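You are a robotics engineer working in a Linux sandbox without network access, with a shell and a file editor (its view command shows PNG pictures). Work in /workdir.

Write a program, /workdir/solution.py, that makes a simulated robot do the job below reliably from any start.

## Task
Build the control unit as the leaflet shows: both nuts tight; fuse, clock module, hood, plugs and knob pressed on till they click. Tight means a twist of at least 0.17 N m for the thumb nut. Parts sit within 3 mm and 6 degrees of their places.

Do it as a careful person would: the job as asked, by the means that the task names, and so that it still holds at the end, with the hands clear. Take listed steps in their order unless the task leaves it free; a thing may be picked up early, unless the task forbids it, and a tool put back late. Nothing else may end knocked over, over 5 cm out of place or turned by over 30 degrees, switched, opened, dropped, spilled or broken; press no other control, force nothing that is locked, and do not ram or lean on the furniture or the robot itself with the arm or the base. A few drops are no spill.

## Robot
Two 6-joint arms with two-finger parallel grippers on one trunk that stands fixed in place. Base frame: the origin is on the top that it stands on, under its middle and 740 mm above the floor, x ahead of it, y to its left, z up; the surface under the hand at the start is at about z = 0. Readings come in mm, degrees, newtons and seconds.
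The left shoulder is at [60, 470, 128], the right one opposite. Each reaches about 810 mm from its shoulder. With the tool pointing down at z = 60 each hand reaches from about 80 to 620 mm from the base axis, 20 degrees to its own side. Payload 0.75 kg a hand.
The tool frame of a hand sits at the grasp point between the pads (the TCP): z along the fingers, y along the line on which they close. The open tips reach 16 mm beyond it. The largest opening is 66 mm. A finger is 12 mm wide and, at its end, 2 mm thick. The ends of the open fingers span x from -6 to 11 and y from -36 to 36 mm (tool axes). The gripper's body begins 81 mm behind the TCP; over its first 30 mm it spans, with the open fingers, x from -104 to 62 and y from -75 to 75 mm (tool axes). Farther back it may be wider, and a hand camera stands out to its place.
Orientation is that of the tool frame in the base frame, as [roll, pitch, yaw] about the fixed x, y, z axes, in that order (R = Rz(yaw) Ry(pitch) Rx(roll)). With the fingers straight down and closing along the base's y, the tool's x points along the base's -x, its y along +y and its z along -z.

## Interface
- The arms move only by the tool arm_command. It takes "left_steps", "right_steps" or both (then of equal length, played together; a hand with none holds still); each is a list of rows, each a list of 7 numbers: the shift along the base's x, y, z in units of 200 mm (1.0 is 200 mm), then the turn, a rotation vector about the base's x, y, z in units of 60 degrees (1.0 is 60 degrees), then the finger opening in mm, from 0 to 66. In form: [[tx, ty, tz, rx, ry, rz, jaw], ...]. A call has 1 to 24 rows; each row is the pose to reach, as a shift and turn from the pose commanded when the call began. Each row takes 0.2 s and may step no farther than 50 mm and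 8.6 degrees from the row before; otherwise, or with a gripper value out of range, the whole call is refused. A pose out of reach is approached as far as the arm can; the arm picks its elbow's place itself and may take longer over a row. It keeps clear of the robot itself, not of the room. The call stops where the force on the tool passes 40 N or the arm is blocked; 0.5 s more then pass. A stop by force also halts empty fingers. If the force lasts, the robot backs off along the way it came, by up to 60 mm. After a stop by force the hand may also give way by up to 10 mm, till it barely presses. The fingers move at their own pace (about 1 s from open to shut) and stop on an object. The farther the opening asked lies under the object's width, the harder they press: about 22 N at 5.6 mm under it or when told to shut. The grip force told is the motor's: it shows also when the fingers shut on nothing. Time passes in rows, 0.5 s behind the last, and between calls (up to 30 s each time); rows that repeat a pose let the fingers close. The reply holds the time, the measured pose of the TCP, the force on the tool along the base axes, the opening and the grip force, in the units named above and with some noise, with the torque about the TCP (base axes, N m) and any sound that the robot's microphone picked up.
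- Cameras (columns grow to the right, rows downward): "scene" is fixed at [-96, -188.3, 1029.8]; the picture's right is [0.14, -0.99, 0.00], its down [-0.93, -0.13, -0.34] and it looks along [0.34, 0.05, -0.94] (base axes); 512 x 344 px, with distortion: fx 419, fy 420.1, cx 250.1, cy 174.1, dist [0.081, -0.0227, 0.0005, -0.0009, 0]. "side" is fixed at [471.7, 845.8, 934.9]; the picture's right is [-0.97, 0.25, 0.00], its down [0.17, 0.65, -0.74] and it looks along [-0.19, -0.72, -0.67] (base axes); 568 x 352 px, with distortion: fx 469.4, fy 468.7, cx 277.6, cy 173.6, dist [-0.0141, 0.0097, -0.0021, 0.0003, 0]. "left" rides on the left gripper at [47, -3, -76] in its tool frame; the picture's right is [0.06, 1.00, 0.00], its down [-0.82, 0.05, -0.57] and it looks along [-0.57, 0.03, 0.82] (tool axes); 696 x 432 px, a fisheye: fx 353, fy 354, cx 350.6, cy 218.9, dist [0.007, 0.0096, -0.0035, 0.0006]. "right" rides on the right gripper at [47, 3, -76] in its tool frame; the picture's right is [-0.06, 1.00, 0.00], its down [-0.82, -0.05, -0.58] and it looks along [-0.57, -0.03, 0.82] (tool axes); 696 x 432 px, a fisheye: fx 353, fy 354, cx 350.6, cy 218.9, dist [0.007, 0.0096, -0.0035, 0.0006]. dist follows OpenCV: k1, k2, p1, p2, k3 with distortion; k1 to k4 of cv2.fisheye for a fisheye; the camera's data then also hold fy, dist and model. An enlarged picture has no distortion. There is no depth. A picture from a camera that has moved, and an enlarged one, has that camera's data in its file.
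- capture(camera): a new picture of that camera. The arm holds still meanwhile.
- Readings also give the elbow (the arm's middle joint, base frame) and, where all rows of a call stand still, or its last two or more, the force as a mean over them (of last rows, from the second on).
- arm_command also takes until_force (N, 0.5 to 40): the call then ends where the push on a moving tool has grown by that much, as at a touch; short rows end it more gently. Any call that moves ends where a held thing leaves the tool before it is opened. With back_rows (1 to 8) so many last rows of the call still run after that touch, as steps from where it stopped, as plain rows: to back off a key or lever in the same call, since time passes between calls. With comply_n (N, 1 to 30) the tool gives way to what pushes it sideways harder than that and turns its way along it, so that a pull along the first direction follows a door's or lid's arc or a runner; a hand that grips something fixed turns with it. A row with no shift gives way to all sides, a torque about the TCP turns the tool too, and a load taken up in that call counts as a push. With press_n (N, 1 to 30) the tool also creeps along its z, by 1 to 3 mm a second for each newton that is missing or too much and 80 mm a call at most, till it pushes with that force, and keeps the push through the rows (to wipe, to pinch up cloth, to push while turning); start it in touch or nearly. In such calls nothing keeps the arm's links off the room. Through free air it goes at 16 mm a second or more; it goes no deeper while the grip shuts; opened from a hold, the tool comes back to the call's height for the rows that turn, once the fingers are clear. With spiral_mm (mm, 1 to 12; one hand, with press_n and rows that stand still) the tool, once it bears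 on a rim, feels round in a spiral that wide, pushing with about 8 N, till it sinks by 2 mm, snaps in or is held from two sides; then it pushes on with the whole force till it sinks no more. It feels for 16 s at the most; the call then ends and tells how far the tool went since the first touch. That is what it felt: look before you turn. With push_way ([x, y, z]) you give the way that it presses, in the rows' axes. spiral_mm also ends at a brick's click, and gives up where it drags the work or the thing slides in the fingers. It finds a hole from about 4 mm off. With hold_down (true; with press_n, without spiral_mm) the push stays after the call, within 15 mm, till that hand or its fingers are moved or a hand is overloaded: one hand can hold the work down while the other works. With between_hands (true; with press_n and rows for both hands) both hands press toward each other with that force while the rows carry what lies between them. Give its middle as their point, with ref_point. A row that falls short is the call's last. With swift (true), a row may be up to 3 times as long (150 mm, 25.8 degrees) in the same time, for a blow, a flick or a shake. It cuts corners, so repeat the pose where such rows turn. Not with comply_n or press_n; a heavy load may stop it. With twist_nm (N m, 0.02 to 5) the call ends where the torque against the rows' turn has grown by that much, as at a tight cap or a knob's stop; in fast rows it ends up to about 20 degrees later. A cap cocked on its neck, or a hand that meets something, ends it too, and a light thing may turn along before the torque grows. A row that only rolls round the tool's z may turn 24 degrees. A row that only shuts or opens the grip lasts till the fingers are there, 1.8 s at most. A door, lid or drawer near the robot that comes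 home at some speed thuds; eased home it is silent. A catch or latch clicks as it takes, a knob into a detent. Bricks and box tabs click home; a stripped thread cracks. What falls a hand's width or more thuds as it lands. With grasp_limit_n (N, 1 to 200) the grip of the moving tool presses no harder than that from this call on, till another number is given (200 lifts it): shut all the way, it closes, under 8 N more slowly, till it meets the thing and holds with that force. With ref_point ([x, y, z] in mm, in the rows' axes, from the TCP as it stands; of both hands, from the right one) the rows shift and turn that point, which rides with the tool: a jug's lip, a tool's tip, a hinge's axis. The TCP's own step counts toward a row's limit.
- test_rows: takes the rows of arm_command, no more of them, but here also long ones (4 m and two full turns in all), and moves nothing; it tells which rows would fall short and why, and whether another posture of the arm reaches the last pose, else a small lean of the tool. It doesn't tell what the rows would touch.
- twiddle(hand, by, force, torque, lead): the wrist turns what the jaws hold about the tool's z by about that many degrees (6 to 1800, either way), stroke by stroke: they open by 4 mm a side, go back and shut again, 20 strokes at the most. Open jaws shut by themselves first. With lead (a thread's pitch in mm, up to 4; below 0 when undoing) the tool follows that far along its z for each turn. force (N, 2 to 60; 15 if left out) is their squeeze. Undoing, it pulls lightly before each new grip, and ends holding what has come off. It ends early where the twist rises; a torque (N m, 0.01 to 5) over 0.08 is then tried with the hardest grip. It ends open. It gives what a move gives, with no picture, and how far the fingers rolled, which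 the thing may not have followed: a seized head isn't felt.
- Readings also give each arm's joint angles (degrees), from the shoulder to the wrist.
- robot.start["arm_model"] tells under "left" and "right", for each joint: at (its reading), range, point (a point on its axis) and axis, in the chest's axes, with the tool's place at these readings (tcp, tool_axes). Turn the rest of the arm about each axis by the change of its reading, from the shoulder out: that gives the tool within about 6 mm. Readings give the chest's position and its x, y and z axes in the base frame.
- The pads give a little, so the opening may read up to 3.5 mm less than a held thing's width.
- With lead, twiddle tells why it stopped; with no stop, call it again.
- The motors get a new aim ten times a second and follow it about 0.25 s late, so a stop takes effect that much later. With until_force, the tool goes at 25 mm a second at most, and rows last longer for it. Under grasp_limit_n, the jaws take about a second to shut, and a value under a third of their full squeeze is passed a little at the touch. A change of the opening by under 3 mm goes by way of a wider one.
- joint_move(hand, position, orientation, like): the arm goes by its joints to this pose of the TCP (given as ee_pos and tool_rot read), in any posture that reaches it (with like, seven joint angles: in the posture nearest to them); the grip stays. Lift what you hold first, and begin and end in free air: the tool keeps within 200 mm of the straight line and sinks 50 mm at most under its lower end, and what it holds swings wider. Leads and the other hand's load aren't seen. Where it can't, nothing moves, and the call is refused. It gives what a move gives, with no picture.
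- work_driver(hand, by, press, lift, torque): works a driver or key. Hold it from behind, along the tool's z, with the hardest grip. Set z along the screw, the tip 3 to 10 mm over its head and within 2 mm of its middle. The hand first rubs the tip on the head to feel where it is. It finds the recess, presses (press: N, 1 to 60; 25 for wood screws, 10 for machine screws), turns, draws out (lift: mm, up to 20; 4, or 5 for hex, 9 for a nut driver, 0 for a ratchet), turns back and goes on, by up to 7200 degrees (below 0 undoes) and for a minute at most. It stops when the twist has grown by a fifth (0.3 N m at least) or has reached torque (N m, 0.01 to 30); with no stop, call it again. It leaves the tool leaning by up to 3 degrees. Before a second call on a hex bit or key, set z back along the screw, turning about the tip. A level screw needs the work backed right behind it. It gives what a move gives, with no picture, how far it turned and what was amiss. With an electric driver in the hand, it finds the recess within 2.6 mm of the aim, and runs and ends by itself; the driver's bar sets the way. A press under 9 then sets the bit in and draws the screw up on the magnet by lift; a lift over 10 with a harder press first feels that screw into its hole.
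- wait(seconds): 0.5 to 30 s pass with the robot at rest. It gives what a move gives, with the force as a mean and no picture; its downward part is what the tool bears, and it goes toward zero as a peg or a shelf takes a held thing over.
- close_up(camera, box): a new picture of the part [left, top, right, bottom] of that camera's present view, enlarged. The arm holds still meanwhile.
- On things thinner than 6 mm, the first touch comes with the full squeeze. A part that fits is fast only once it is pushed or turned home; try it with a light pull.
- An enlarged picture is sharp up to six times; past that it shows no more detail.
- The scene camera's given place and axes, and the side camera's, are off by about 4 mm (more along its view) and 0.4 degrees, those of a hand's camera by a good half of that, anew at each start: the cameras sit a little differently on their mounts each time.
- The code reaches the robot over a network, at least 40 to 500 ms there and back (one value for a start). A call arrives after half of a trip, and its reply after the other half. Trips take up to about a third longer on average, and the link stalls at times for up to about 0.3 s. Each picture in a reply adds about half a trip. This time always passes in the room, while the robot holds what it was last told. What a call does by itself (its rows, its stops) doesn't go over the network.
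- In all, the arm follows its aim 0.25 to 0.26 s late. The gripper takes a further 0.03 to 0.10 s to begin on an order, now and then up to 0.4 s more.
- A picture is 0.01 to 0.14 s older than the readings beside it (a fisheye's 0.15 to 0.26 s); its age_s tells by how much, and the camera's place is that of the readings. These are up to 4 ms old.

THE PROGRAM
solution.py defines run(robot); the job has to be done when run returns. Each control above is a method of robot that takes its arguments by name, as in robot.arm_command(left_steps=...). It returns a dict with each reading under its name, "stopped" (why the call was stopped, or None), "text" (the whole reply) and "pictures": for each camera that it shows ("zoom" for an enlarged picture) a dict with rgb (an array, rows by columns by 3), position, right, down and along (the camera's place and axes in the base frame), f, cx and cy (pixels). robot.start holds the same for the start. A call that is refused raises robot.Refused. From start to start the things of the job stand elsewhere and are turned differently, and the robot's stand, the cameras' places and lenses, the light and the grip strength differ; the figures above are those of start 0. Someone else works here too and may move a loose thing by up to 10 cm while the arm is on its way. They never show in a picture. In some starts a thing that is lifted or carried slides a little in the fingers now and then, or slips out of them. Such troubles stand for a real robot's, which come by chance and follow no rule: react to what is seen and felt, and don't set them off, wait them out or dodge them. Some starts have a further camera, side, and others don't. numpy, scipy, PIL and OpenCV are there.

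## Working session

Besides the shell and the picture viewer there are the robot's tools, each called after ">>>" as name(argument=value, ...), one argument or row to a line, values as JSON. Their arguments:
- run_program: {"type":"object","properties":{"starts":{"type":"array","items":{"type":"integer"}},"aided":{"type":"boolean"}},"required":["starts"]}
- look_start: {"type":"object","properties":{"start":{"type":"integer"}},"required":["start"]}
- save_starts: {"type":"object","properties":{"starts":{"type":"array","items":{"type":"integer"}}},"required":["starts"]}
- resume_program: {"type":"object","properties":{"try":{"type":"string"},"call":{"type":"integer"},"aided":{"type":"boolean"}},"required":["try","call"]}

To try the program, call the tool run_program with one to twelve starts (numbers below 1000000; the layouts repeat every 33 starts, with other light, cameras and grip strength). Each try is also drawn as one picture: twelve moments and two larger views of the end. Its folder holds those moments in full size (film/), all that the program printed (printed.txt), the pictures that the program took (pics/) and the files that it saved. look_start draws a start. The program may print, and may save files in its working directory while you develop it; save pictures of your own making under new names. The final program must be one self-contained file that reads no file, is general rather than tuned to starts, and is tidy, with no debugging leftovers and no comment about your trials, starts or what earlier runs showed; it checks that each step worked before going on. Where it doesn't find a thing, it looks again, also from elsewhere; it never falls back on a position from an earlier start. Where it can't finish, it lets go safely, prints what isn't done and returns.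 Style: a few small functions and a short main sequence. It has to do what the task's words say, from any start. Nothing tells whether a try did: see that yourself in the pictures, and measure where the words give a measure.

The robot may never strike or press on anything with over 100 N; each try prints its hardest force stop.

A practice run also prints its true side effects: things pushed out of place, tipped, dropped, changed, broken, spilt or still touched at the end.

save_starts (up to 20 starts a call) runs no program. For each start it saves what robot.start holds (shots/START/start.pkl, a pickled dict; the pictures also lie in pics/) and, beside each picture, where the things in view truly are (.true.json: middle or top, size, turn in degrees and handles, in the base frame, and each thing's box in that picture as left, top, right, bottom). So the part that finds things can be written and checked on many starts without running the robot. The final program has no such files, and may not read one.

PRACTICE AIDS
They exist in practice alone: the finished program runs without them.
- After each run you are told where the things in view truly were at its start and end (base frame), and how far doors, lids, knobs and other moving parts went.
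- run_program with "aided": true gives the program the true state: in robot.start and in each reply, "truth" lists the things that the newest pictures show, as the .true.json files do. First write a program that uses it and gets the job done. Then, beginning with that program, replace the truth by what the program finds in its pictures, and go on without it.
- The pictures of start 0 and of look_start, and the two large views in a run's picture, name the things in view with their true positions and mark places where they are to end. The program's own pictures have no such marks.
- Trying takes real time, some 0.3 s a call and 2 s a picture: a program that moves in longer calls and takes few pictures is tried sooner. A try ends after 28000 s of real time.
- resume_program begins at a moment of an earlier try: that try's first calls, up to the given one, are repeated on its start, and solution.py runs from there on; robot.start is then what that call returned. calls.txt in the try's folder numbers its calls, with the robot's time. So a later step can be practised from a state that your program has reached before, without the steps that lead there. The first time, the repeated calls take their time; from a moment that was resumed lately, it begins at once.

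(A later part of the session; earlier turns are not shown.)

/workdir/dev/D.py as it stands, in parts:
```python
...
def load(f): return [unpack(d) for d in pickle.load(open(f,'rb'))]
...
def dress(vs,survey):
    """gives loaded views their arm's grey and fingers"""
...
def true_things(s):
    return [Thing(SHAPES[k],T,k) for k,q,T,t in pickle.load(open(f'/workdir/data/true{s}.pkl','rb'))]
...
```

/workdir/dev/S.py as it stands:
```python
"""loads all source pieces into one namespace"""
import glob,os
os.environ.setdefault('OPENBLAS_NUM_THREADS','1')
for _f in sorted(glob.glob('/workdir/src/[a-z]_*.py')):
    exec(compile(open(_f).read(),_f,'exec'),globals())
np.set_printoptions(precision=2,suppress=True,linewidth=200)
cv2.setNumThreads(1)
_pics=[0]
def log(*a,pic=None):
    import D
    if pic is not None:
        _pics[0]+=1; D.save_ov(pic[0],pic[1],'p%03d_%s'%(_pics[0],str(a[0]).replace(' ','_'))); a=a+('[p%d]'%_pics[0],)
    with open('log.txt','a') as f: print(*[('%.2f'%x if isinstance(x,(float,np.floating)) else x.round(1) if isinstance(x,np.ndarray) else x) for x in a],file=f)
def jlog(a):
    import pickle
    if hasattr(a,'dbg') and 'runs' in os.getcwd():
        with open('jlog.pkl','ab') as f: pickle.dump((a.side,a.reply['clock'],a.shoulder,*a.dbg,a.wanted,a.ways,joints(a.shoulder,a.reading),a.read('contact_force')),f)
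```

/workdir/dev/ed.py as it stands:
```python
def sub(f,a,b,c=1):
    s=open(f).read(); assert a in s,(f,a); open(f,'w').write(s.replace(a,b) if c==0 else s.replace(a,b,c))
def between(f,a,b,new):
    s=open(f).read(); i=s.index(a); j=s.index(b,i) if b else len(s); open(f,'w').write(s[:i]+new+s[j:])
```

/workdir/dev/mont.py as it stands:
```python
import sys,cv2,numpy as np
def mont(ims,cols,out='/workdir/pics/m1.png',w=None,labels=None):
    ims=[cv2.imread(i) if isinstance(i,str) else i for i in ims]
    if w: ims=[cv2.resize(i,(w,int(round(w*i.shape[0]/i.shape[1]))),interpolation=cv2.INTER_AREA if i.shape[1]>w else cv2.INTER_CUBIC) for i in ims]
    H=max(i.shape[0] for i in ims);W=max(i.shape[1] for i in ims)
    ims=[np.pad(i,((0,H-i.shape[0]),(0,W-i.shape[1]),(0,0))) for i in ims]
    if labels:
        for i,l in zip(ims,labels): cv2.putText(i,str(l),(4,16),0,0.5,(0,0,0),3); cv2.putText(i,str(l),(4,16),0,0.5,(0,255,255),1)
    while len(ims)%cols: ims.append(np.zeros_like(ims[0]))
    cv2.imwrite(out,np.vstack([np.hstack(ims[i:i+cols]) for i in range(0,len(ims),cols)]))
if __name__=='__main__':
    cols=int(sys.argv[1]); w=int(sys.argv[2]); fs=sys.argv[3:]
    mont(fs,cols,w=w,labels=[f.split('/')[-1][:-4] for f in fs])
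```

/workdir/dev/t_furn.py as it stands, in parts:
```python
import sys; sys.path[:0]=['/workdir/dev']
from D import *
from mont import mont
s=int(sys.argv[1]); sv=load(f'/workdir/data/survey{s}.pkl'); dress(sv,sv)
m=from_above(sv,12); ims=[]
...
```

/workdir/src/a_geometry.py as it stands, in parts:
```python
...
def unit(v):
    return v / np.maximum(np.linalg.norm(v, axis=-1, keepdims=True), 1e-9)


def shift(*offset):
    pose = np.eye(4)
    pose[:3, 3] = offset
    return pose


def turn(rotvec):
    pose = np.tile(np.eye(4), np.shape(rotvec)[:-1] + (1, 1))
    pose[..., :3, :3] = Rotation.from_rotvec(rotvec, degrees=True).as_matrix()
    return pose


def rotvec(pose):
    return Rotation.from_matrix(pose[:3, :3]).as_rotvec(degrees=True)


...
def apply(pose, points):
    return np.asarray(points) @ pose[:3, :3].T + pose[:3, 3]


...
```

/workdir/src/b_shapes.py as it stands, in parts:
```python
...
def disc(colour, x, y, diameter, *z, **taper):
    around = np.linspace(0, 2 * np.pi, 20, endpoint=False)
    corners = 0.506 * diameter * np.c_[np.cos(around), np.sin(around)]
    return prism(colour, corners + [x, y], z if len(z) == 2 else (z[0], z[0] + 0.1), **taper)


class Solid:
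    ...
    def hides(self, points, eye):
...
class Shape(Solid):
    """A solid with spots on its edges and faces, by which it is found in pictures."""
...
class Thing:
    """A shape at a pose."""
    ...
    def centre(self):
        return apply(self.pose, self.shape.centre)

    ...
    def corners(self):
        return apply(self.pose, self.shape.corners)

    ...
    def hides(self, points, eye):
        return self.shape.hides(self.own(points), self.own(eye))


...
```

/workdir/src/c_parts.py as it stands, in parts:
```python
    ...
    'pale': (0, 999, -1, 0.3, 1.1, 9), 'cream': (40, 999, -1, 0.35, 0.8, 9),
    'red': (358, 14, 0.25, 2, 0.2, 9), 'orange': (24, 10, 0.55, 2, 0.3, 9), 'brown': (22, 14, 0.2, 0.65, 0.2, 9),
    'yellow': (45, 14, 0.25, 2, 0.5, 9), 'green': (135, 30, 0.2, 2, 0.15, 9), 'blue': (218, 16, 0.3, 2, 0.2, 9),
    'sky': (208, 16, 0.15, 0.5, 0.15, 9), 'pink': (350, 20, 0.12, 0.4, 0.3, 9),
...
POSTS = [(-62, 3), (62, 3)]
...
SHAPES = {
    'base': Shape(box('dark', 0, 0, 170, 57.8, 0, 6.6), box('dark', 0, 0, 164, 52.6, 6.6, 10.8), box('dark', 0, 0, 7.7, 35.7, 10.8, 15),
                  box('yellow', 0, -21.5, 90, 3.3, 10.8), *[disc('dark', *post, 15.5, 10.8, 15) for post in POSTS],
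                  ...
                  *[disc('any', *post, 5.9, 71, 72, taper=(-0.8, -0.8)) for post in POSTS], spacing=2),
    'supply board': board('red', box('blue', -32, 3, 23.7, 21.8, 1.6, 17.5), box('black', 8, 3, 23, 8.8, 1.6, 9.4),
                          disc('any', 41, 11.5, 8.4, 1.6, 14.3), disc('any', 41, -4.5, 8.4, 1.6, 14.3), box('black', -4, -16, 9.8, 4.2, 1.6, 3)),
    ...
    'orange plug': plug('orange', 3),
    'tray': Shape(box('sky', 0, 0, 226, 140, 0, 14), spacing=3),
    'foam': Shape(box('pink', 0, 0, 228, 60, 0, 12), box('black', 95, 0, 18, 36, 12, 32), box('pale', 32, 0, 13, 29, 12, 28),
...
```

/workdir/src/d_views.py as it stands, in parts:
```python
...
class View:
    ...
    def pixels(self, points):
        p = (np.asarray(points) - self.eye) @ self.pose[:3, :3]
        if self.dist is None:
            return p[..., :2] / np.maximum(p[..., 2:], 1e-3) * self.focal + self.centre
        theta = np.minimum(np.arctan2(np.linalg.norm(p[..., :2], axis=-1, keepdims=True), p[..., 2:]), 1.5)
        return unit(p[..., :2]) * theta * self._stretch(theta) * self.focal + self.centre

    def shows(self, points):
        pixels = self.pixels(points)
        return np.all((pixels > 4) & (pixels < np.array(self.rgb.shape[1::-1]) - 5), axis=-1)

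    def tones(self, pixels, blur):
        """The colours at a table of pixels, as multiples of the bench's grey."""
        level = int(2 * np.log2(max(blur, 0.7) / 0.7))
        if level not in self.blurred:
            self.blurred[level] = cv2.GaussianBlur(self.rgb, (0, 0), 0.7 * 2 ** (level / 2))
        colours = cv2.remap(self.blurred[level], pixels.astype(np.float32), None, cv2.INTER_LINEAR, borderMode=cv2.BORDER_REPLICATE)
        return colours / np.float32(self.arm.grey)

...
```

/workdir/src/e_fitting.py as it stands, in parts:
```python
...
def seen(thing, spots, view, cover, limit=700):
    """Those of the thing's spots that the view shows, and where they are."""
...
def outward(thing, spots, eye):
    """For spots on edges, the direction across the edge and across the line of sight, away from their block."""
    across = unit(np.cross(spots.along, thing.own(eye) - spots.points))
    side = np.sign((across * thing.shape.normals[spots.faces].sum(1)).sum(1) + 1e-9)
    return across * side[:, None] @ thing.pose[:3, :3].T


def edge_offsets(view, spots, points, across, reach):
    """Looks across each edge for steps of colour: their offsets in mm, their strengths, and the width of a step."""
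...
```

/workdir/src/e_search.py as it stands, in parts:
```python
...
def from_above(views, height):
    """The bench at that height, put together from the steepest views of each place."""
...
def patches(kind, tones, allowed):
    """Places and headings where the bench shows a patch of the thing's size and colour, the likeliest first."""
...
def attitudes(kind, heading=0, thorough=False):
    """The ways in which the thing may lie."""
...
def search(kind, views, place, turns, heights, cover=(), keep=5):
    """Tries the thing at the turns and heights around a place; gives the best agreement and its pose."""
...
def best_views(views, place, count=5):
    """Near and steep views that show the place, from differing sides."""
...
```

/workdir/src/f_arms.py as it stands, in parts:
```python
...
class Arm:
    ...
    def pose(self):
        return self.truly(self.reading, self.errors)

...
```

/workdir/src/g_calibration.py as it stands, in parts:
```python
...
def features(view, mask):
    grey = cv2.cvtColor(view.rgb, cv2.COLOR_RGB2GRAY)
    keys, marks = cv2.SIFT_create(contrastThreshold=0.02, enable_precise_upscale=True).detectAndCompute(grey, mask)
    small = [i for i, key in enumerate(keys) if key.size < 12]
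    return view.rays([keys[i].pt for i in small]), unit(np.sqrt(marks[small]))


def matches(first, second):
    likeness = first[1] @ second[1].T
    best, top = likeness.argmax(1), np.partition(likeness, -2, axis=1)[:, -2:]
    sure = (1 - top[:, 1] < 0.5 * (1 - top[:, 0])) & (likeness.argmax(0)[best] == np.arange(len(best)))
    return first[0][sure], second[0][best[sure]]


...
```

View /workdir/pics/m1.png

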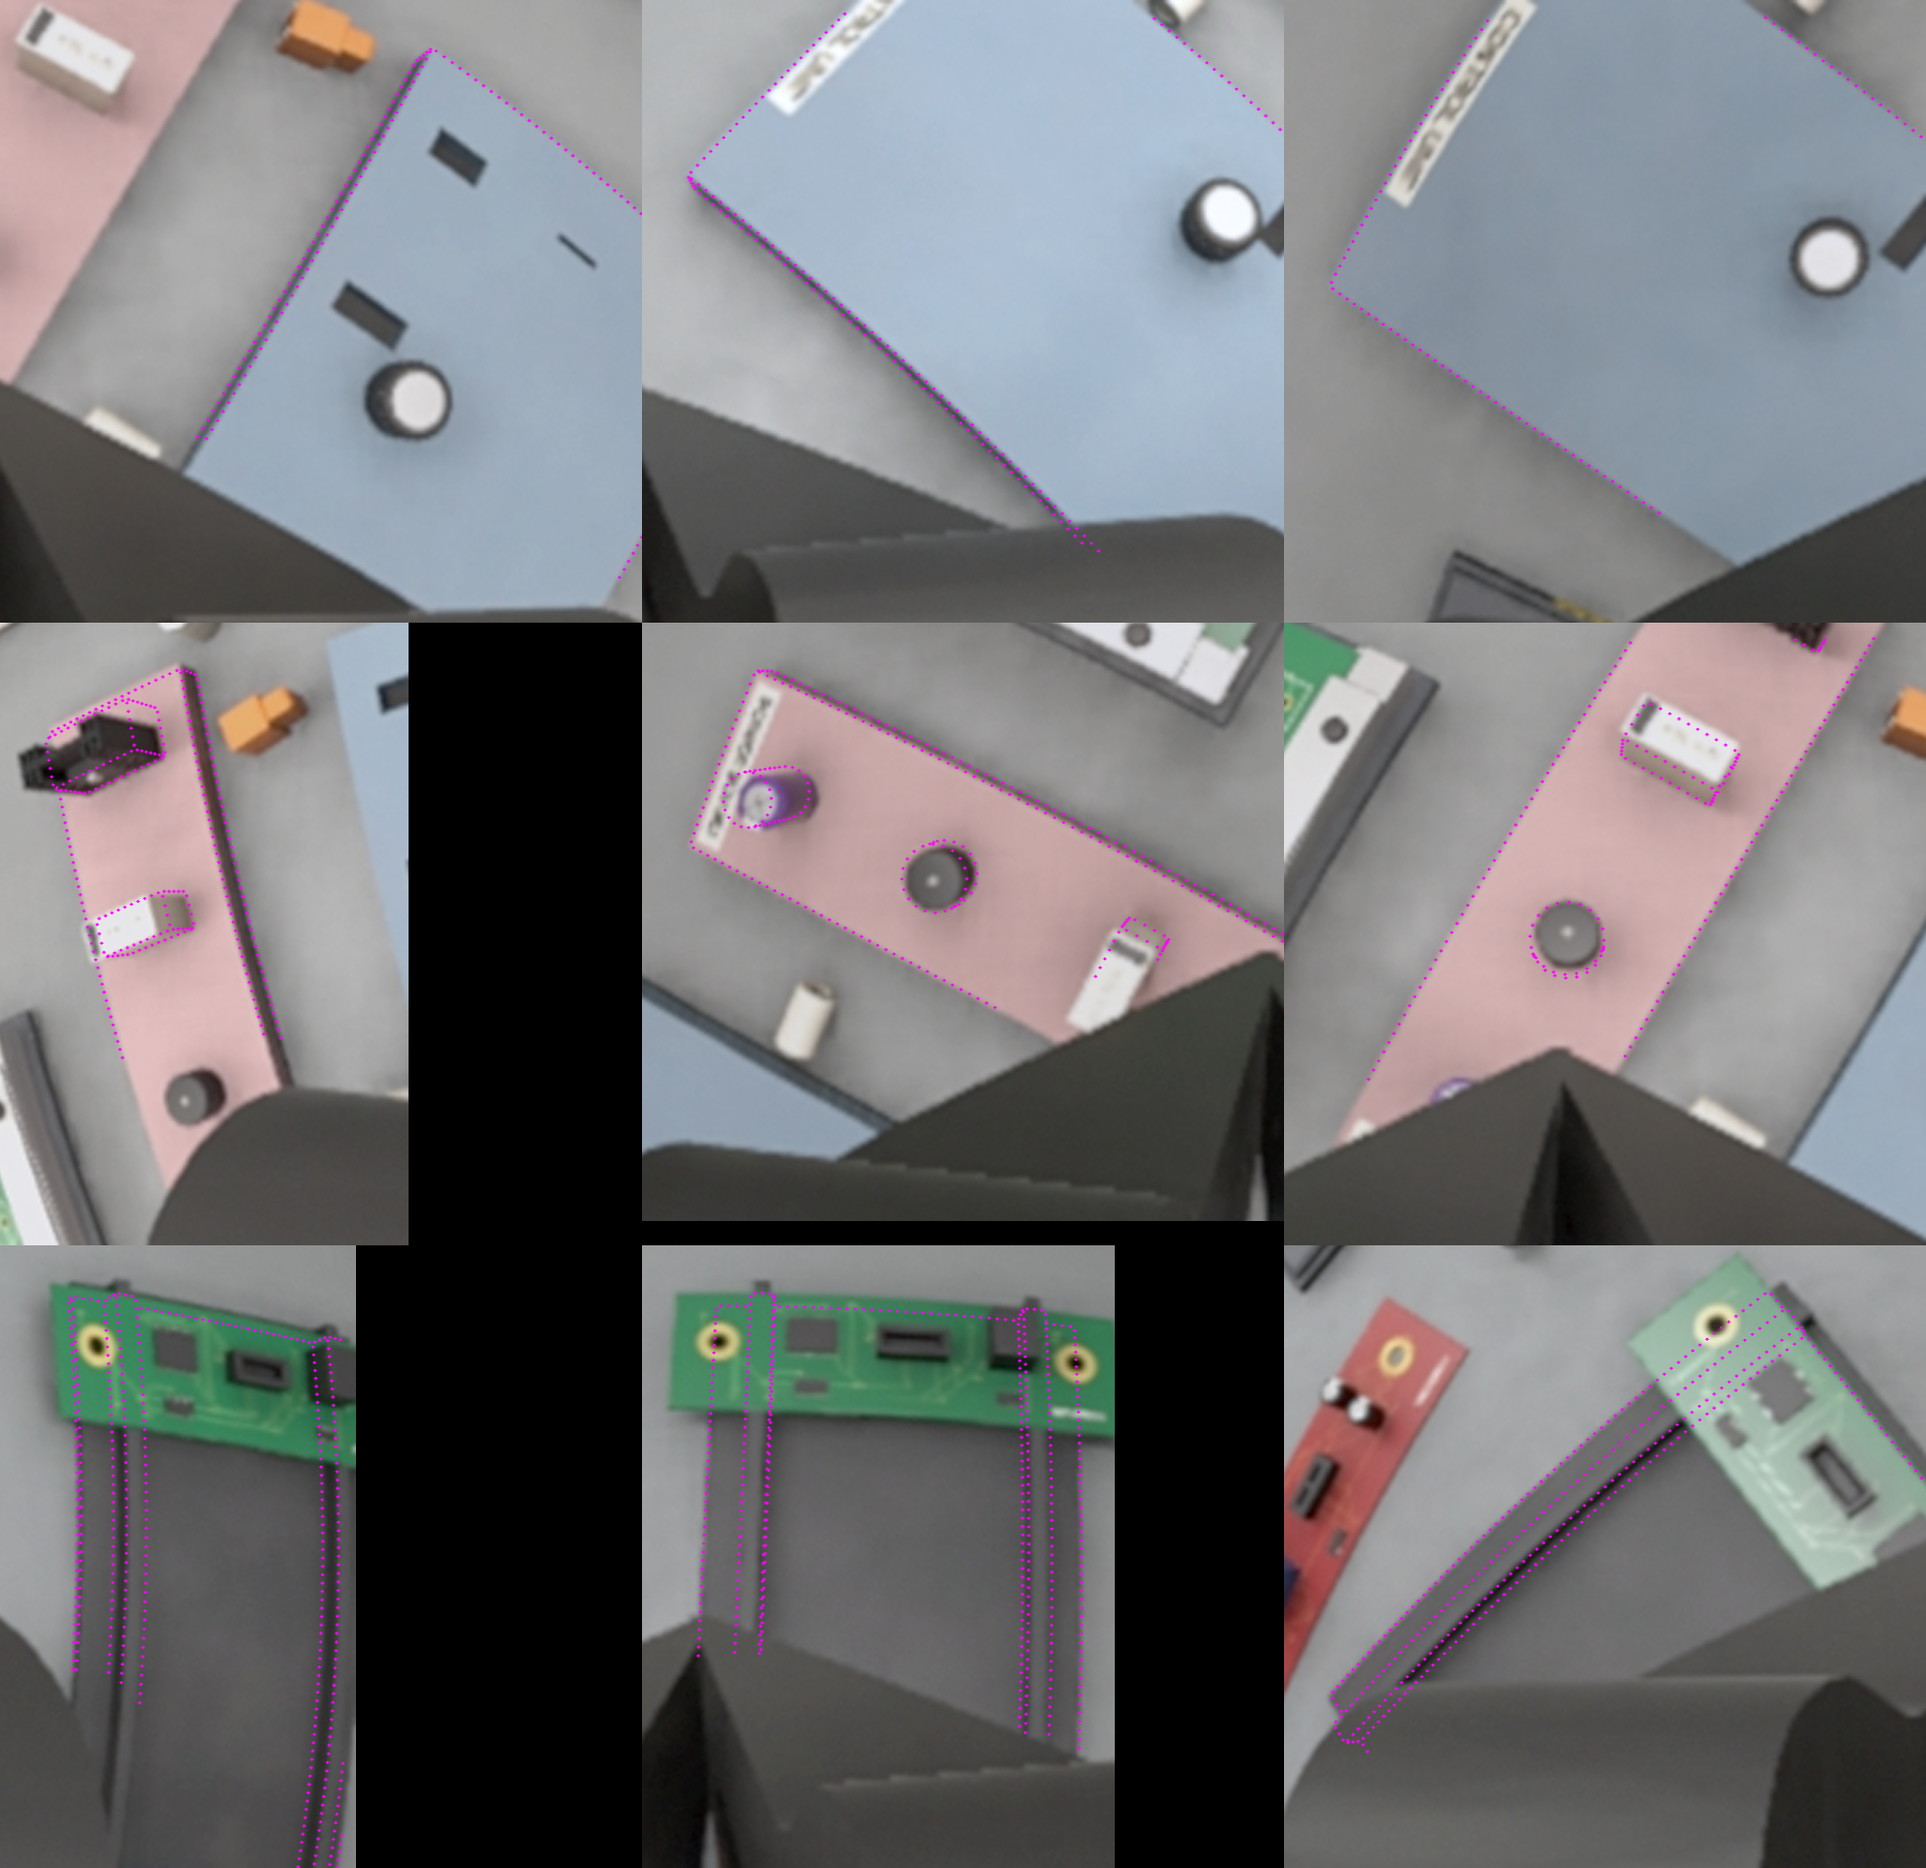

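```bash
cd /workdir; cat > dev/t_furn2.py <<'EOF'
import sys; sys.path[:0]=['/workdir/dev']
from D import *
M={'tray':(lambda p:Shape(box('sky',0,0,p[0],p[1],0,p[2]),*[box('black',*p[3+4*i:7+4*i],p[2]) for i in range(4)],box('cream',p[19],0,p[20],p[21],p[2]),spacing=3),[226,140,14, 86,48,10,19, 87,0,2,18, 87,-48,6,20, 28,48,9,24,-107,9,66]),
'foam':(lambda p:Shape(box('pink',0,0,p[0],p[1],0,p[2]),box('black',*p[3:7],p[2],p[7]),box('cream',*p[8:12],p[2],p[12]),disc('dark',*p[13:16],p[2],p[16]),disc('any',*p[17:20],p[2],p[20]),spacing=2),[228,60,12, 95,0,16,35,42, 32,0,13,29,30, -30,0,20,24, -88,0,16,36]),
'rack':(lambda p:Shape(box('dark',0,0,p[0],p[1],0,p[2]),*[box('dark',0,y,p[3],p[4],p[2],p[5]) for y in(-p[6],p[6])],spacing=3),[212,130,3,212,6,13,47])}
kind=sys.argv[1]; make,p=M[kind]; p=np.array(p,float); SHAPES[kind]=make(p); cases=[]
allowed=(MAP[...,0]<470)&(np.hypot(MAP[...,0]-60,abs(MAP[...,1])-470)>130)&(MAP[...,1]<330)
for s in (0,4,5,7,11):
    sv=load(f'/workdir/data/survey{s}.pkl'); dress(sv,sv); m=from_above(sv,12); W=true_things(s)
    place,hd=patches(kind,m,allowed)[0]; vs=best_views(sv,place+Z*12,8)
    q,t=search(kind,vs,place,attitudes(kind,hd),[0.],W,keep=2); t,=fit([t],vs,3,W); print(kind,q,t.pose[:3,3],rotvec(t.pose),W[[w.kind for w in W].index('base')].pose[2,3]); cases.append([t,vs,[w for w in W if np.linalg.norm(w.centre-t.centre)<200]])
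def score(p,w):
    sh=make(p); tot=[]
    for t,vs,W in cases:
        t=Thing(sh,t.pose)
        for v in vs:
            sp,P=seen(t,sh.edges,v,W,3000)
            if len(P)>8:
                o,st,step=edge_offsets(v,sp,P,outward(t,sp,v.eye),3); tot.append((st*np.exp(-.5*(o/w)**2)).max(1))
    return np.concatenate(tot).mean()
for w,d in((2,3),(1.5,2),(1,1),(.8,.5)):
    best=score(p,w)
    for i in range(len(p)):
        for sg in(1,-1):
            for k in range(3):
                q=p.copy(); q[i]+=sg*d
                try: v=score(q,w)
                except Exception: break
                if v>best: best,p=v,q
                else: break
    for c in cases: c[0],=fit([Thing(make(p),c[0].pose)],c[1],3,c[2],(3,3,.3,.2,.2,3))
    print(w,best,list(p),flush=True)
EOF
(timeout 560 python3 dev/t_furn2.py foam > /tmp/o1 2>&1 & (timeout 560 python3 dev/t_furn2.py rack; timeout 400 python3 dev/t_furn2.py tray) > /tmp/o2 2>&1; wait); cat /tmp/o1 /tmp/o2 | sed 's/np.float64//g'
```

```text
foam 0.42806856766431634 [324.3  284.83   1.61] [1.37 0.17 0.36] -0.6276369590041142
foam 0.4419224467571038 [322.12 278.1    0.8 ] [ 0.37  0.27 -3.2 ] 0.8235444437907091
foam 0.3911772485266122 [320.5  238.71   0.66] [1.34 0.41 0.56] -0.7762181784722486
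foam 0.4571597860183399 [282.91 300.66  -0.79] [ 1.02  0.52 -0.3 ] -3.088407583422743
foam 0.48122939314560637 [326.1  287.02  -0.86] [0.82 0.27 0.39] -0.3226831521813409
2 0.6887965494888192 [(219.0), (60.0), (12.0), (95.0), (0.0), (16.0), (32.0), (33.0), (32.0), (0.0), (13.0), (26.0), (36.0), (-27.0), (0.0), (17.0), (24.0), (-82.0), (0.0), (13.0), (36.0)]
1.5 0.6650525664192759 [(221.0), (60.0), (12.0), (95.0), (2.0), (16.0), (32.0), (33.0), (32.0), (0.0), (13.0), (28.0), (36.0), (-27.0), (0.0), (17.0), (26.0), (-82.0), (0.0), (13.0), (36.0)]
1 0.6171419952418099 [(223.0), (60.0), (12.0), (95.0), (2.0), (16.0), (32.0), (34.0), (32.0), (0.0), (13.0), (28.0), (36.0), (-28.0), (0.0), (17.0), (25.0), (-82.0), (0.0), (14.0), (35.0)]
0.8 0.589263632509765 [(223.0), (60.0), (11.5), (95.0), (1.5), (16.5), (32.5), (34.0), (32.0), (0.0), (13.0), (27.5), (36.0), (-28.0), (0.5), (17.0), (25.0), (-82.0), (0.5), (14.0), (34.5)]
/workdir/src/b_shapes.py:11: RuntimeWarning: invalid value encountered in divide
  inward = (middle - outline) / (np.ptp(outline, axis=0) / 2)
rack 0.46137112767400373 [ 341.56 -263.43   -0.04] [ 0.62 -0.07  0.12] -0.6276369590041142
rack 0.5003773436442911 [ 224.75 -241.8     0.91] [0.94 0.31 2.23] 0.8235444437907091
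rack 0.3896303593531535 [ 294.45 -301.76    0.39] [-2.39  0.03  0.5 ] -0.7762181784722486
rack 0.40500004674920087 [ 271.32 -255.65   -3.97] [0.92 0.3  9.86] -3.088407583422743
rack 0.42789501324150664 [ 311.8  -252.7    -4.17] [  0.3    2.59 177.47] -0.3226831521813409
2 0.7198339248849996 [(212.0), (130.0), (3.0), (212.0), (3.0), (4.0), (47.0)]
1.5 0.6992068591592072 [(212.0), (130.0), (3.0), (212.0), (3.0), (-2.0), (47.0)]
1 0.6488327923403403 [(212.0), (130.0), (3.0), (211.0), (3.0), (-3.0), (48.0)]
0.8 0.6201664106473344 [(212.0), (130.0), (3.0), (211.0), (3.0), (-2.5), (49.0)]
tray 0.3627802143092886 [320.28 114.5    0.77] [0.53 0.35 2.35] -0.6276369590041142
tray 0.45319835375552436 [316.85 137.88   0.97] [0.61 0.32 0.34] 0.8235444437907091
tray 0.4056893354299795 [310.11  82.67   0.25] [ 0.35  0.24 -0.07] -0.7762181784722486
tray 0.35984325912974063 [314.14 139.61  -2.12] [ 0.34  0.75 -0.05] -3.088407583422743
tray 0.44893500481144005 [326.06 139.77  -0.83] [0.4  0.32 0.25] -0.3226831521813409
2 0.5884280642681889 [(226.0), (140.0), (14.0), (86.0), (48.0), (7.0), (16.0), (87.0), (0.0), (2.0), (9.0), (87.0), (-48.0), (6.0), (20.0), (28.0), (48.0), (9.0), (21.0), (-107.0), (12.0), (72.0)]
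/workdir/src/b_shapes.py:11: RuntimeWarning: invalid value encountered in divide
  inward = (middle - outline) / (np.ptp(outline, axis=0) / 2)
1.5 0.5733015832114937 [(226.0), (140.0), (14.0), (86.0), (48.0), (9.0), (16.0), (87.0), (2.0), (2.0), (7.0), (87.0), (-48.0), (4.0), (18.0), (28.0), (48.0), (9.0), (21.0), (-107.0), (10.0), (70.0)]
1 0.5535845294824973 [(226.0), (140.0), (14.0), (87.0), (47.0), (9.0), (17.0), (87.0), (3.0), (3.0), (7.0), (87.0), (-49.0), (5.0), (18.0), (29.0), (47.0), (9.0), (21.0), (-108.0), (11.0), (71.0)]
0.8 0.5456105647303464 [(226.5), (140.0), (13.5), (87.0), (47.0), (8.5), (16.5), (87.0), (3.5), (2.5), (6.0), (87.5), (-49.0), (4.5), (18.5), (29.0), (47.0), (8.5), (21.5), (-108.0), (11.0), (70.5)]
```

```bash
cd /workdir; cat > /tmp/t.py <<'EOF'
import sys; sys.path[:0]=['/workdir/dev']
from D import *
from mont import mont
ims=[]
def ortho(sv,T,z,L,Wd,k=3):
    G=apply(T,np.stack(np.meshgrid(np.arange(-L,L,1/k),np.arange(-Wd,Wd,1/k),[z],indexing='xy'),-1)[:,:,0])
    tot=0;w=1e-9
    for v in sv:
        c=G[::12,::12]; ok=v.shows(c)&~v.fingers.hides(c.reshape(-1,3),v.eye).reshape(c.shape[:2])
        ww=cv2.resize(cv2.erode(np.float32(ok),None)*np.float32(unit(v.eye-c)[...,2].clip(0,1)**6),G.shape[1::-1])[...,None]
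        tot=tot+ww*v.tones(v.pixels(G),.7); w=w+ww
    im=(np.clip(tot/w*0.7,0,1)**.75*255).astype(np.uint8)[...,::-1].copy()
    for x in range(-L,L,10): cv2.line(im,((x+L)*k,0),((x+L)*k,8 if x%50 else 20),(0,0,255),1)
    for y in range(-Wd,Wd,10): cv2.line(im,(0,(y+Wd)*k),(8 if y%50 else 20,(y+Wd)*k),(0,0,255),1)
    return im
sv=load('/workdir/data/survey7.pkl'); dress(sv,sv)
T=shift(271.3,-255.65,-3.1)@turn(Z*9.86); ims+=[ortho(sv,T,3,130,80),ortho(sv,T,13,130,80)]
T=shift(282.9,300.66,-2.5)@turn(Z*-.3); ims+=[ortho(sv,T,z,130,40) for z in (12,28,36,46)]
mont([ims[0],ims[1],np.vstack(ims[2:4]),np.vstack(ims[4:6])],2)
EOF
python3 /tmp/t.py
```

```text
(no output)
```

View /workdir/pics/m1.png

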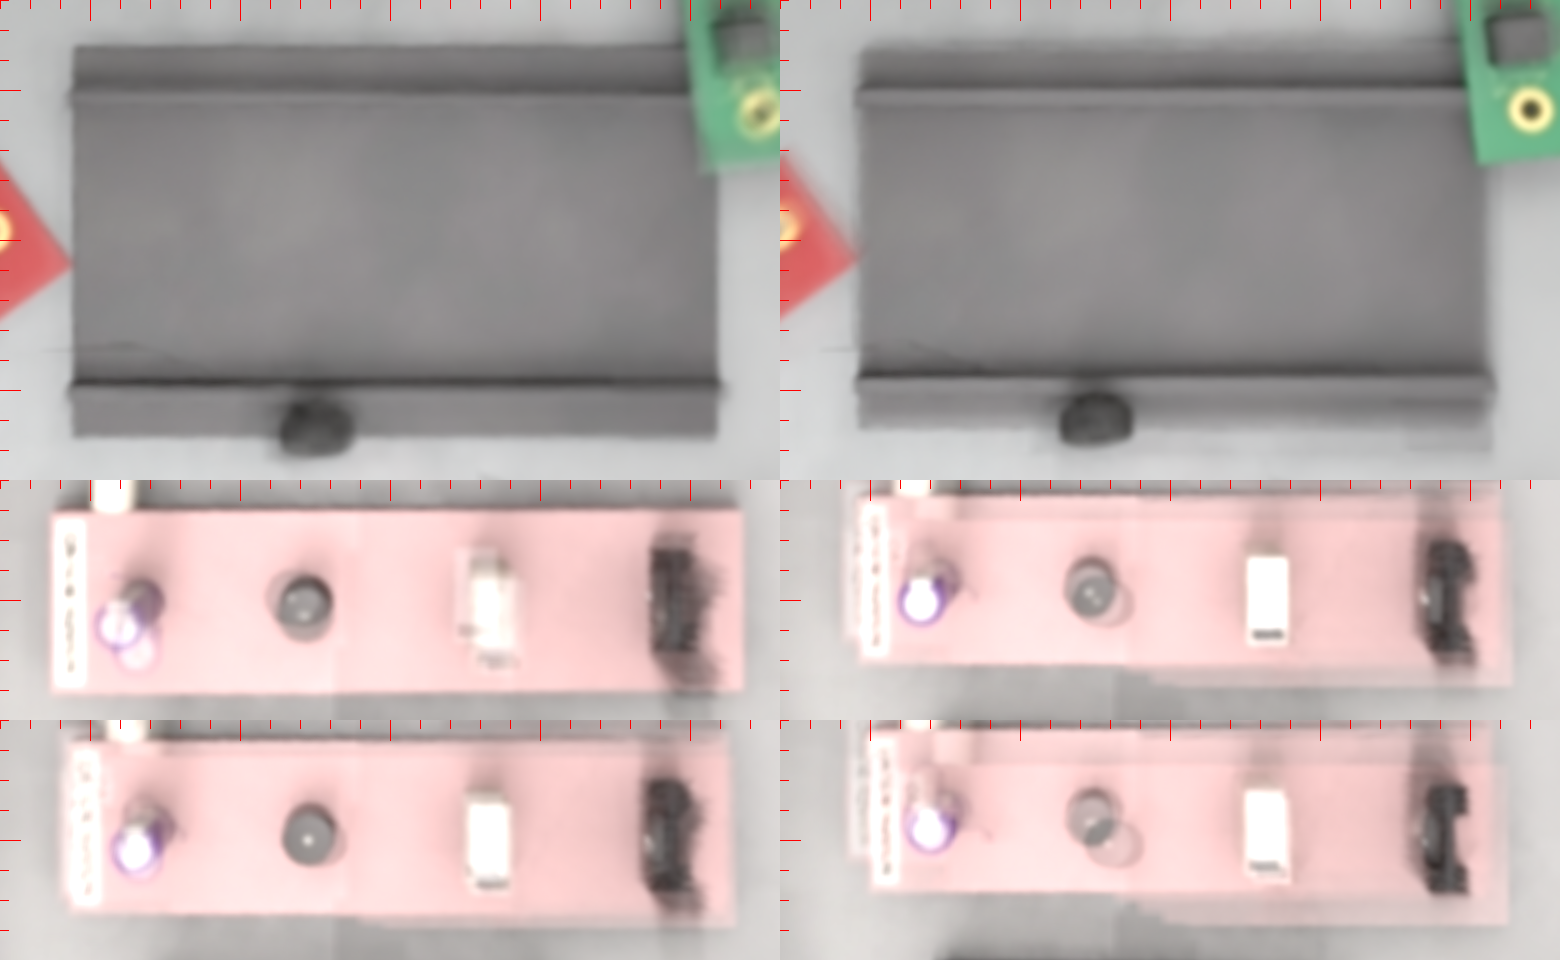

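```bash
cd /workdir; cp -r src bak/src_ctx5; python3 - <<'EOF'
import sys; sys.path.insert(0,'dev')
from ed import *
f='src/c_parts.py'
between(f,"    'tray': Shape(","}\n","""    'tray': Shape(box('sky', 0, 0, 226, 140, 0, 14), box('cream', -107, 0, 11, 71, 14), spacing=3),
    'foam': Shape(box('pink', 0, 0, 230, 60, 0, 12), box('black', 91, 0, 16, 36, 12, 48), box('cream', 30, 0, 13, 29, 12, 36),
                  disc('any', -31, 0, 17, 12, 25), disc('any', -85, 0, 14, 12, 36), box('cream', -108, 0, 11, 54, 12), spacing=3),
    'rack': Shape(box('dark', 0, 0, 215, 130, 0, 3), *[box('dark', 0, y, 215, 6, 3, 13) for y in (-48, 48)], spacing=3),
""")
between(f,"    'base': Shape(","    'supply board'","""    'base': Shape(box('yellow', 0, -21.5, 90, 3.3, 10.8), box('dark', 0, 0, 170, 57.8, 0, 6.6), box('dark', 0, 0, 164, 52.6, 6.6, 10.8),
                  box('dark', 0, 0, 7.7, 35.7, 10.8, 15), *[disc('dark', *post, 15.5, 10.8, 15) for post in POSTS],
                  *[disc('any', *post, 5.9, 15, 71) for post in POSTS],
                  *[disc('any', *post, 5.9, 71, 72, taper=(-0.8, -0.8)) for post in POSTS], spacing=2),
""")
sub(f,"'orange': (24, 10, 0.55, 2, 0.3, 9), 'brown': (22, 14, 0.2, 0.65, 0.2, 9)","'orange': (24, 12, 0.42, 2, 0.3, 9), 'brown': (19, 16, 0.15, 0.55, 0.2, 9)")
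sub(f,"'yellow': (45, 14, 0.25, 2, 0.5, 9), 'green': (135, 30, 0.2, 2, 0.15, 9), 'blue': (218, 16, 0.3, 2, 0.2, 9)","'yellow': (48, 22, 0.2, 2, 0.7, 9), 'green': (132, 30, 0.18, 2, 0.15, 9), 'blue': (219, 14, 0.3, 2, 0.2, 9)")
EOF
cat > dev/t_blob.py <<'EOF'
import sys; sys.path[:0]=['/workdir/dev']
from D import *
from mont import mont
ims=[]
def footprint(corners):
    m=np.zeros(MAP.shape[:2],np.uint8); P=(corners[:,:2]-MAP[0,0,:2])/MAP_STEP
    cv2.fillConvexPoly(m,cv2.convexHull(np.int32(P[:,::-1])),1); return m>0
for s in map(int,sys.argv[1:]):
    sv=load(f'/workdir/data/survey{s}.pkl'); dress(sv,sv); W=true_things(s)
    m=from_above(sv,12)
    allowed=(MAP[...,0]<570)&(np.hypot(MAP[...,0]-60,abs(MAP[...,1])-470)>125)&(MAP[...,1]<340)&(MAP[...,1]>-640)&(np.hypot(MAP[...,0],MAP[...,1])>65)
    for t in W:
        if t.shape.radius>30: allowed&=~footprint(t.corners)
    ground=cv2.medianBlur(np.uint8(np.clip(100*m,0,255)),25)/100
    odd=np.linalg.norm(np.log((m+.15)/(ground+.15)),axis=2).astype(np.float32)*allowed
    odd=np.minimum(odd,0.5)
    sc=(cv2.GaussianBlur(odd,(0,0),2.5)-0.6*cv2.GaussianBlur(odd,(0,0),7))*allowed
    pk=np.argwhere((sc==cv2.dilate(sc,np.ones((7,7))))&(sc>0.06)); pk=sorted(pk,key=lambda p:-sc[tuple(p)])
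    im=np.ascontiguousarray((np.clip(m*0.5,0,1)**0.75*255).astype(np.uint8)[::-1,::-1,::-1]); im=cv2.resize(im,None,fx=1.5,fy=1.5)
    for i,p in enumerate(pk): cv2.putText(im,'%d'%(100*sc[tuple(p)]),(int((559-p[1])*1.5)+5,int((349-p[0])*1.5)),0,.4,(0,0,255),1)
    print(s,len(pk),[(t.kind[:4],'%d'%(100*max([sc[tuple(p)] for p in pk if np.linalg.norm(MAP[tuple(p)][:2]-t.centre[:2])<9]+[0]))) for t in W if t.shape.radius<30])
    ims.append(im)
mont(ims[:4],2)
EOF
python3 dev/t_blob.py 4 5 7 11 0 1 2 3 6 9 10 14 16 17
```

```text
4 155 [('spac', '0'), ('spac', '0'), ('spac', '30'), ('spac', '0'), ('nut', '33'), ('nut', '34'), ('fuse', '35'), ('cloc', '26'), ('gree', '0'), ('oran', '31'), ('knob', '28')]
5 146 [('spac', '15'), ('spac', '13'), ('spac', '0'), ('spac', '26'), ('nut', '34'), ('nut', '33'), ('fuse', '33'), ('cloc', '0'), ('gree', '0'), ('oran', '31'), ('knob', '22')]
7 146 [('spac', '23'), ('spac', '20'), ('spac', '26'), ('spac', '15'), ('nut', '33'), ('nut', '32'), ('fuse', '33'), ('cloc', '26'), ('gree', '0'), ('oran', '30'), ('knob', '31')]
11 143 [('spac', '29'), ('spac', '0'), ('spac', '15'), ('spac', '0'), ('nut', '34'), ('nut', '30'), ('fuse', '30'), ('cloc', '0'), ('gree', '25'), ('oran', '33'), ('knob', '31')]
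0 149 [('spac', '0'), ('spac', '15'), ('spac', '14'), ('spac', '0'), ('nut', '33'), ('nut', '34'), ('fuse', '31'), ('cloc', '31'), ('gree', '30'), ('oran', '25'), ('knob', '29')]
1 146 [('spac', '15'), ('spac', '0'), ('spac', '0'), ('spac', '29'), ('nut', '33'), ('nut', '32'), ('fuse', '32'), ('cloc', '0'), ('gree', '30'), ('oran', '32'), ('knob', '0')]
2 143 [('spac', '19'), ('spac', '0'), ('spac', '23'), ('spac', '22'), ('nut', '34'), ('nut', '34'), ('fuse', '33'), ('cloc', '27'), ('gree', '30'), ('oran', '0'), ('knob', '30')]
3 128 [('spac', '21'), ('spac', '0'), ('spac', '22'), ('spac', '0'), ('nut', '34'), ('nut', '34'), ('fuse', '34'), ('cloc', '28'), ('gree', '31'), ('oran', '21'), ('knob', '30')]
6 135 [('spac', '20'), ('spac', '0'), ('spac', '28'), ('spac', '0'), ('nut', '32'), ('nut', '33'), ('fuse', '0'), ('cloc', '0'), ('gree', '31'), ('oran', '32'), ('knob', '0')]
9 150 [('spac', '0'), ('spac', '23'), ('spac', '0'), ('spac', '22'), ('nut', '34'), ('nut', '0'), ('fuse', '31'), ('cloc', '30'), ('gree', '0'), ('oran', '31'), ('knob', '30')]
10 142 [('spac', '0'), ('spac', '21'), ('spac', '19'), ('spac', '21'), ('nut', '35'), ('nut', '34'), ('fuse', '34'), ('cloc', '30'), ('gree', '32'), ('oran', '34'), ('knob', '25')]
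14 136 [('spac', '17'), ('spac', '28'), ('spac', '25'), ('spac', '30'), ('nut', '33'), ('nut', '34'), ('fuse', '33'), ('cloc', '0'), ('gree', '32'), ('oran', '33'), ('knob', '0')]
16 137 [('spac', '21'), ('spac', '16'), ('spac', '22'), ('spac', '21'), ('nut', '34'), ('nut', '34'), ('fuse', '28'), ('cloc', '29'), ('gree', '28'), ('oran', '33'), ('knob', '0')]
17 156 [('spac', '0'), ('spac', '20'), ('spac', '24'), ('spac', '18'), ('nut', '33'), ('nut', '34'), ('fuse', '33'), ('cloc', '0'), ('gree', '26'), ('oran', '33'), ('knob', '29')]
```

View /workdir/pics/m1.png

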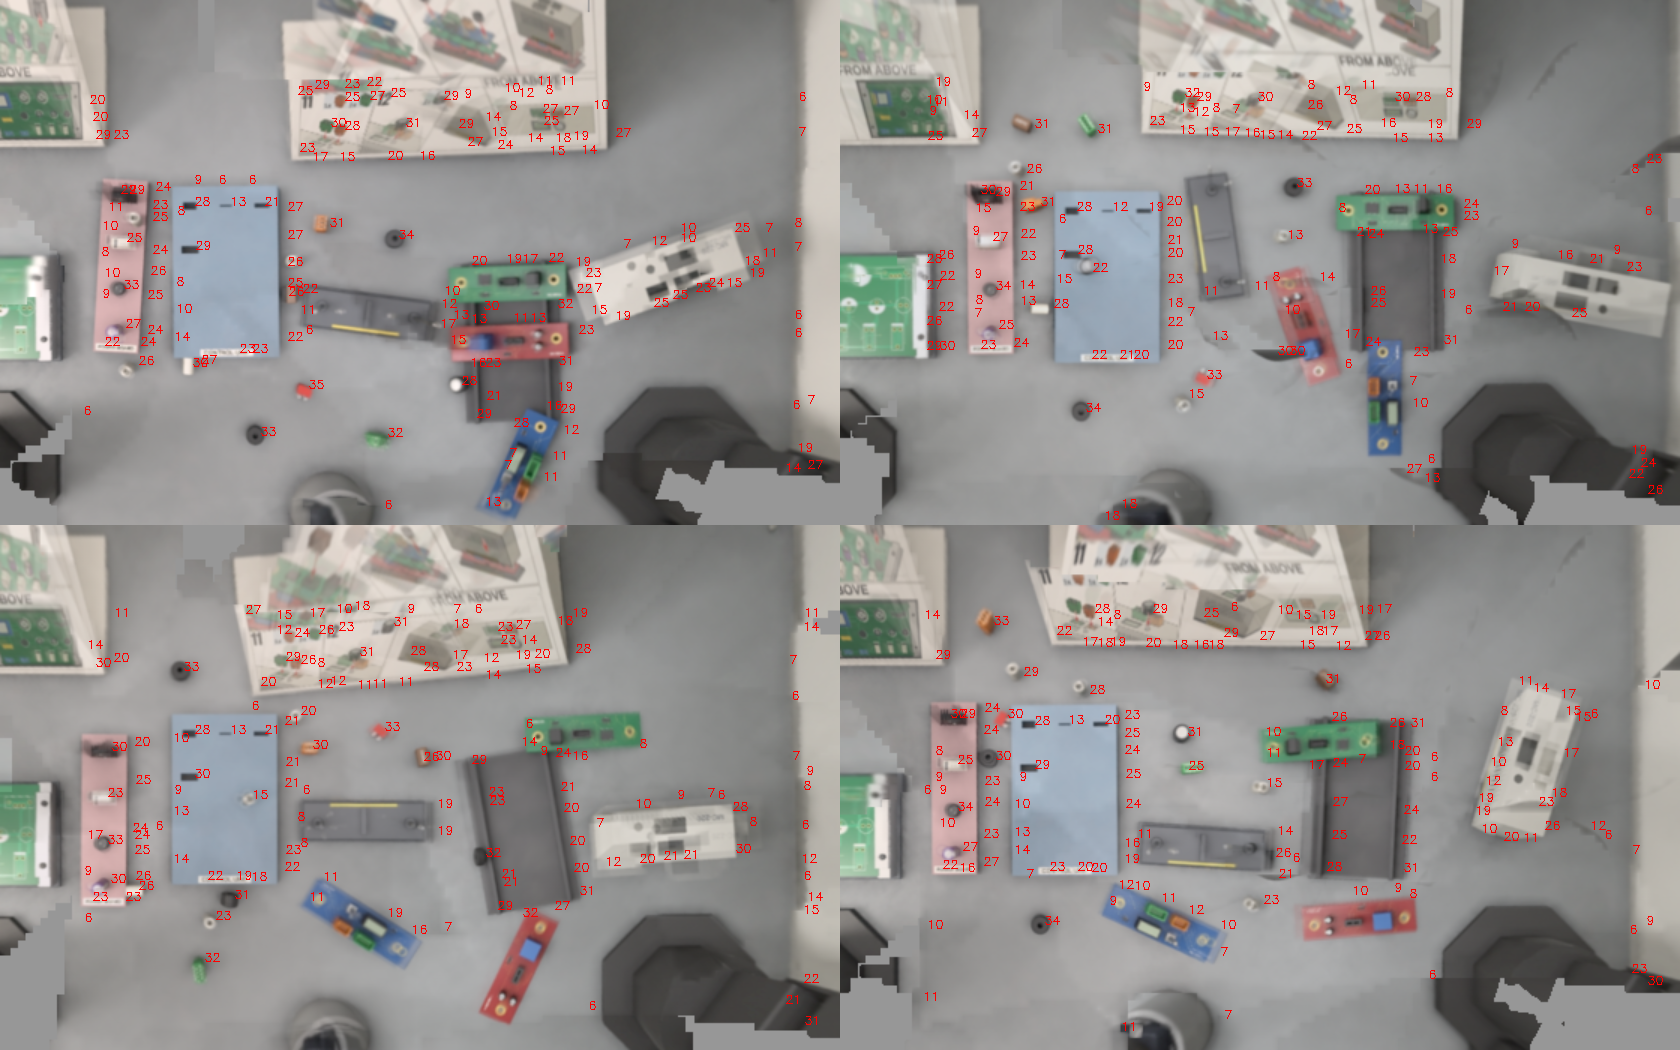

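```bash
cd /workdir; cat > /tmp/t.py <<'EOF'
import sys; sys.path[:0]=['/workdir/dev']
from D import *
from mont import mont
ims=[]
for s in (0,5,7,11):
    sv=load(f'/workdir/data/survey{s}.pkl'); dress(sv,sv); t0=time.time()
    found=[features(v,v.mask) for v in sv]; P=[]
    for i,j in itertools.combinations(range(len(sv)),2):
        a,b=matches(found[i],found[j])
        if len(a)<8: continue
        a=a@sv[i].pose[:3,:3].T; b=b@sv[j].pose[:3,:3].T; n=np.cross(a,b); t=sv[j].eye-sv[i].eye
        depth=(np.cross(t,b)*n).sum(1)/(n*n).sum(1); ok=(abs(unit(n)@t)<0.7)&(np.linalg.norm(n,axis=1)>0.15)&(depth>0)
        P.append((sv[i].eye+depth[:,None]*a)[ok])
    P=np.vstack(P); print(s,len(P),time.time()-t0)
    m=from_above(sv,12); im=np.ascontiguousarray((np.clip(m*0.5,0,1)**0.75*255).astype(np.uint8)[::-1,::-1,::-1]); im=cv2.resize(im,None,fx=1.5,fy=1.5)
    for p in P[P[:,2]>20]:
        c=(255,0,0) if p[2]<50 else (0,200,0) if p[2]<90 else (0,0,255)
        cv2.circle(im,(int((438-p[1])*.75),int((678-p[0])*.75)),1,c,-1)
    ims.append(im)
mont(ims,2)
EOF
python3 /tmp/t.py
```

```text
0 2012 4.562533140182495
5 1349 3.185182809829712
7 1817 3.6376235485076904
11 839 2.918663740158081
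```

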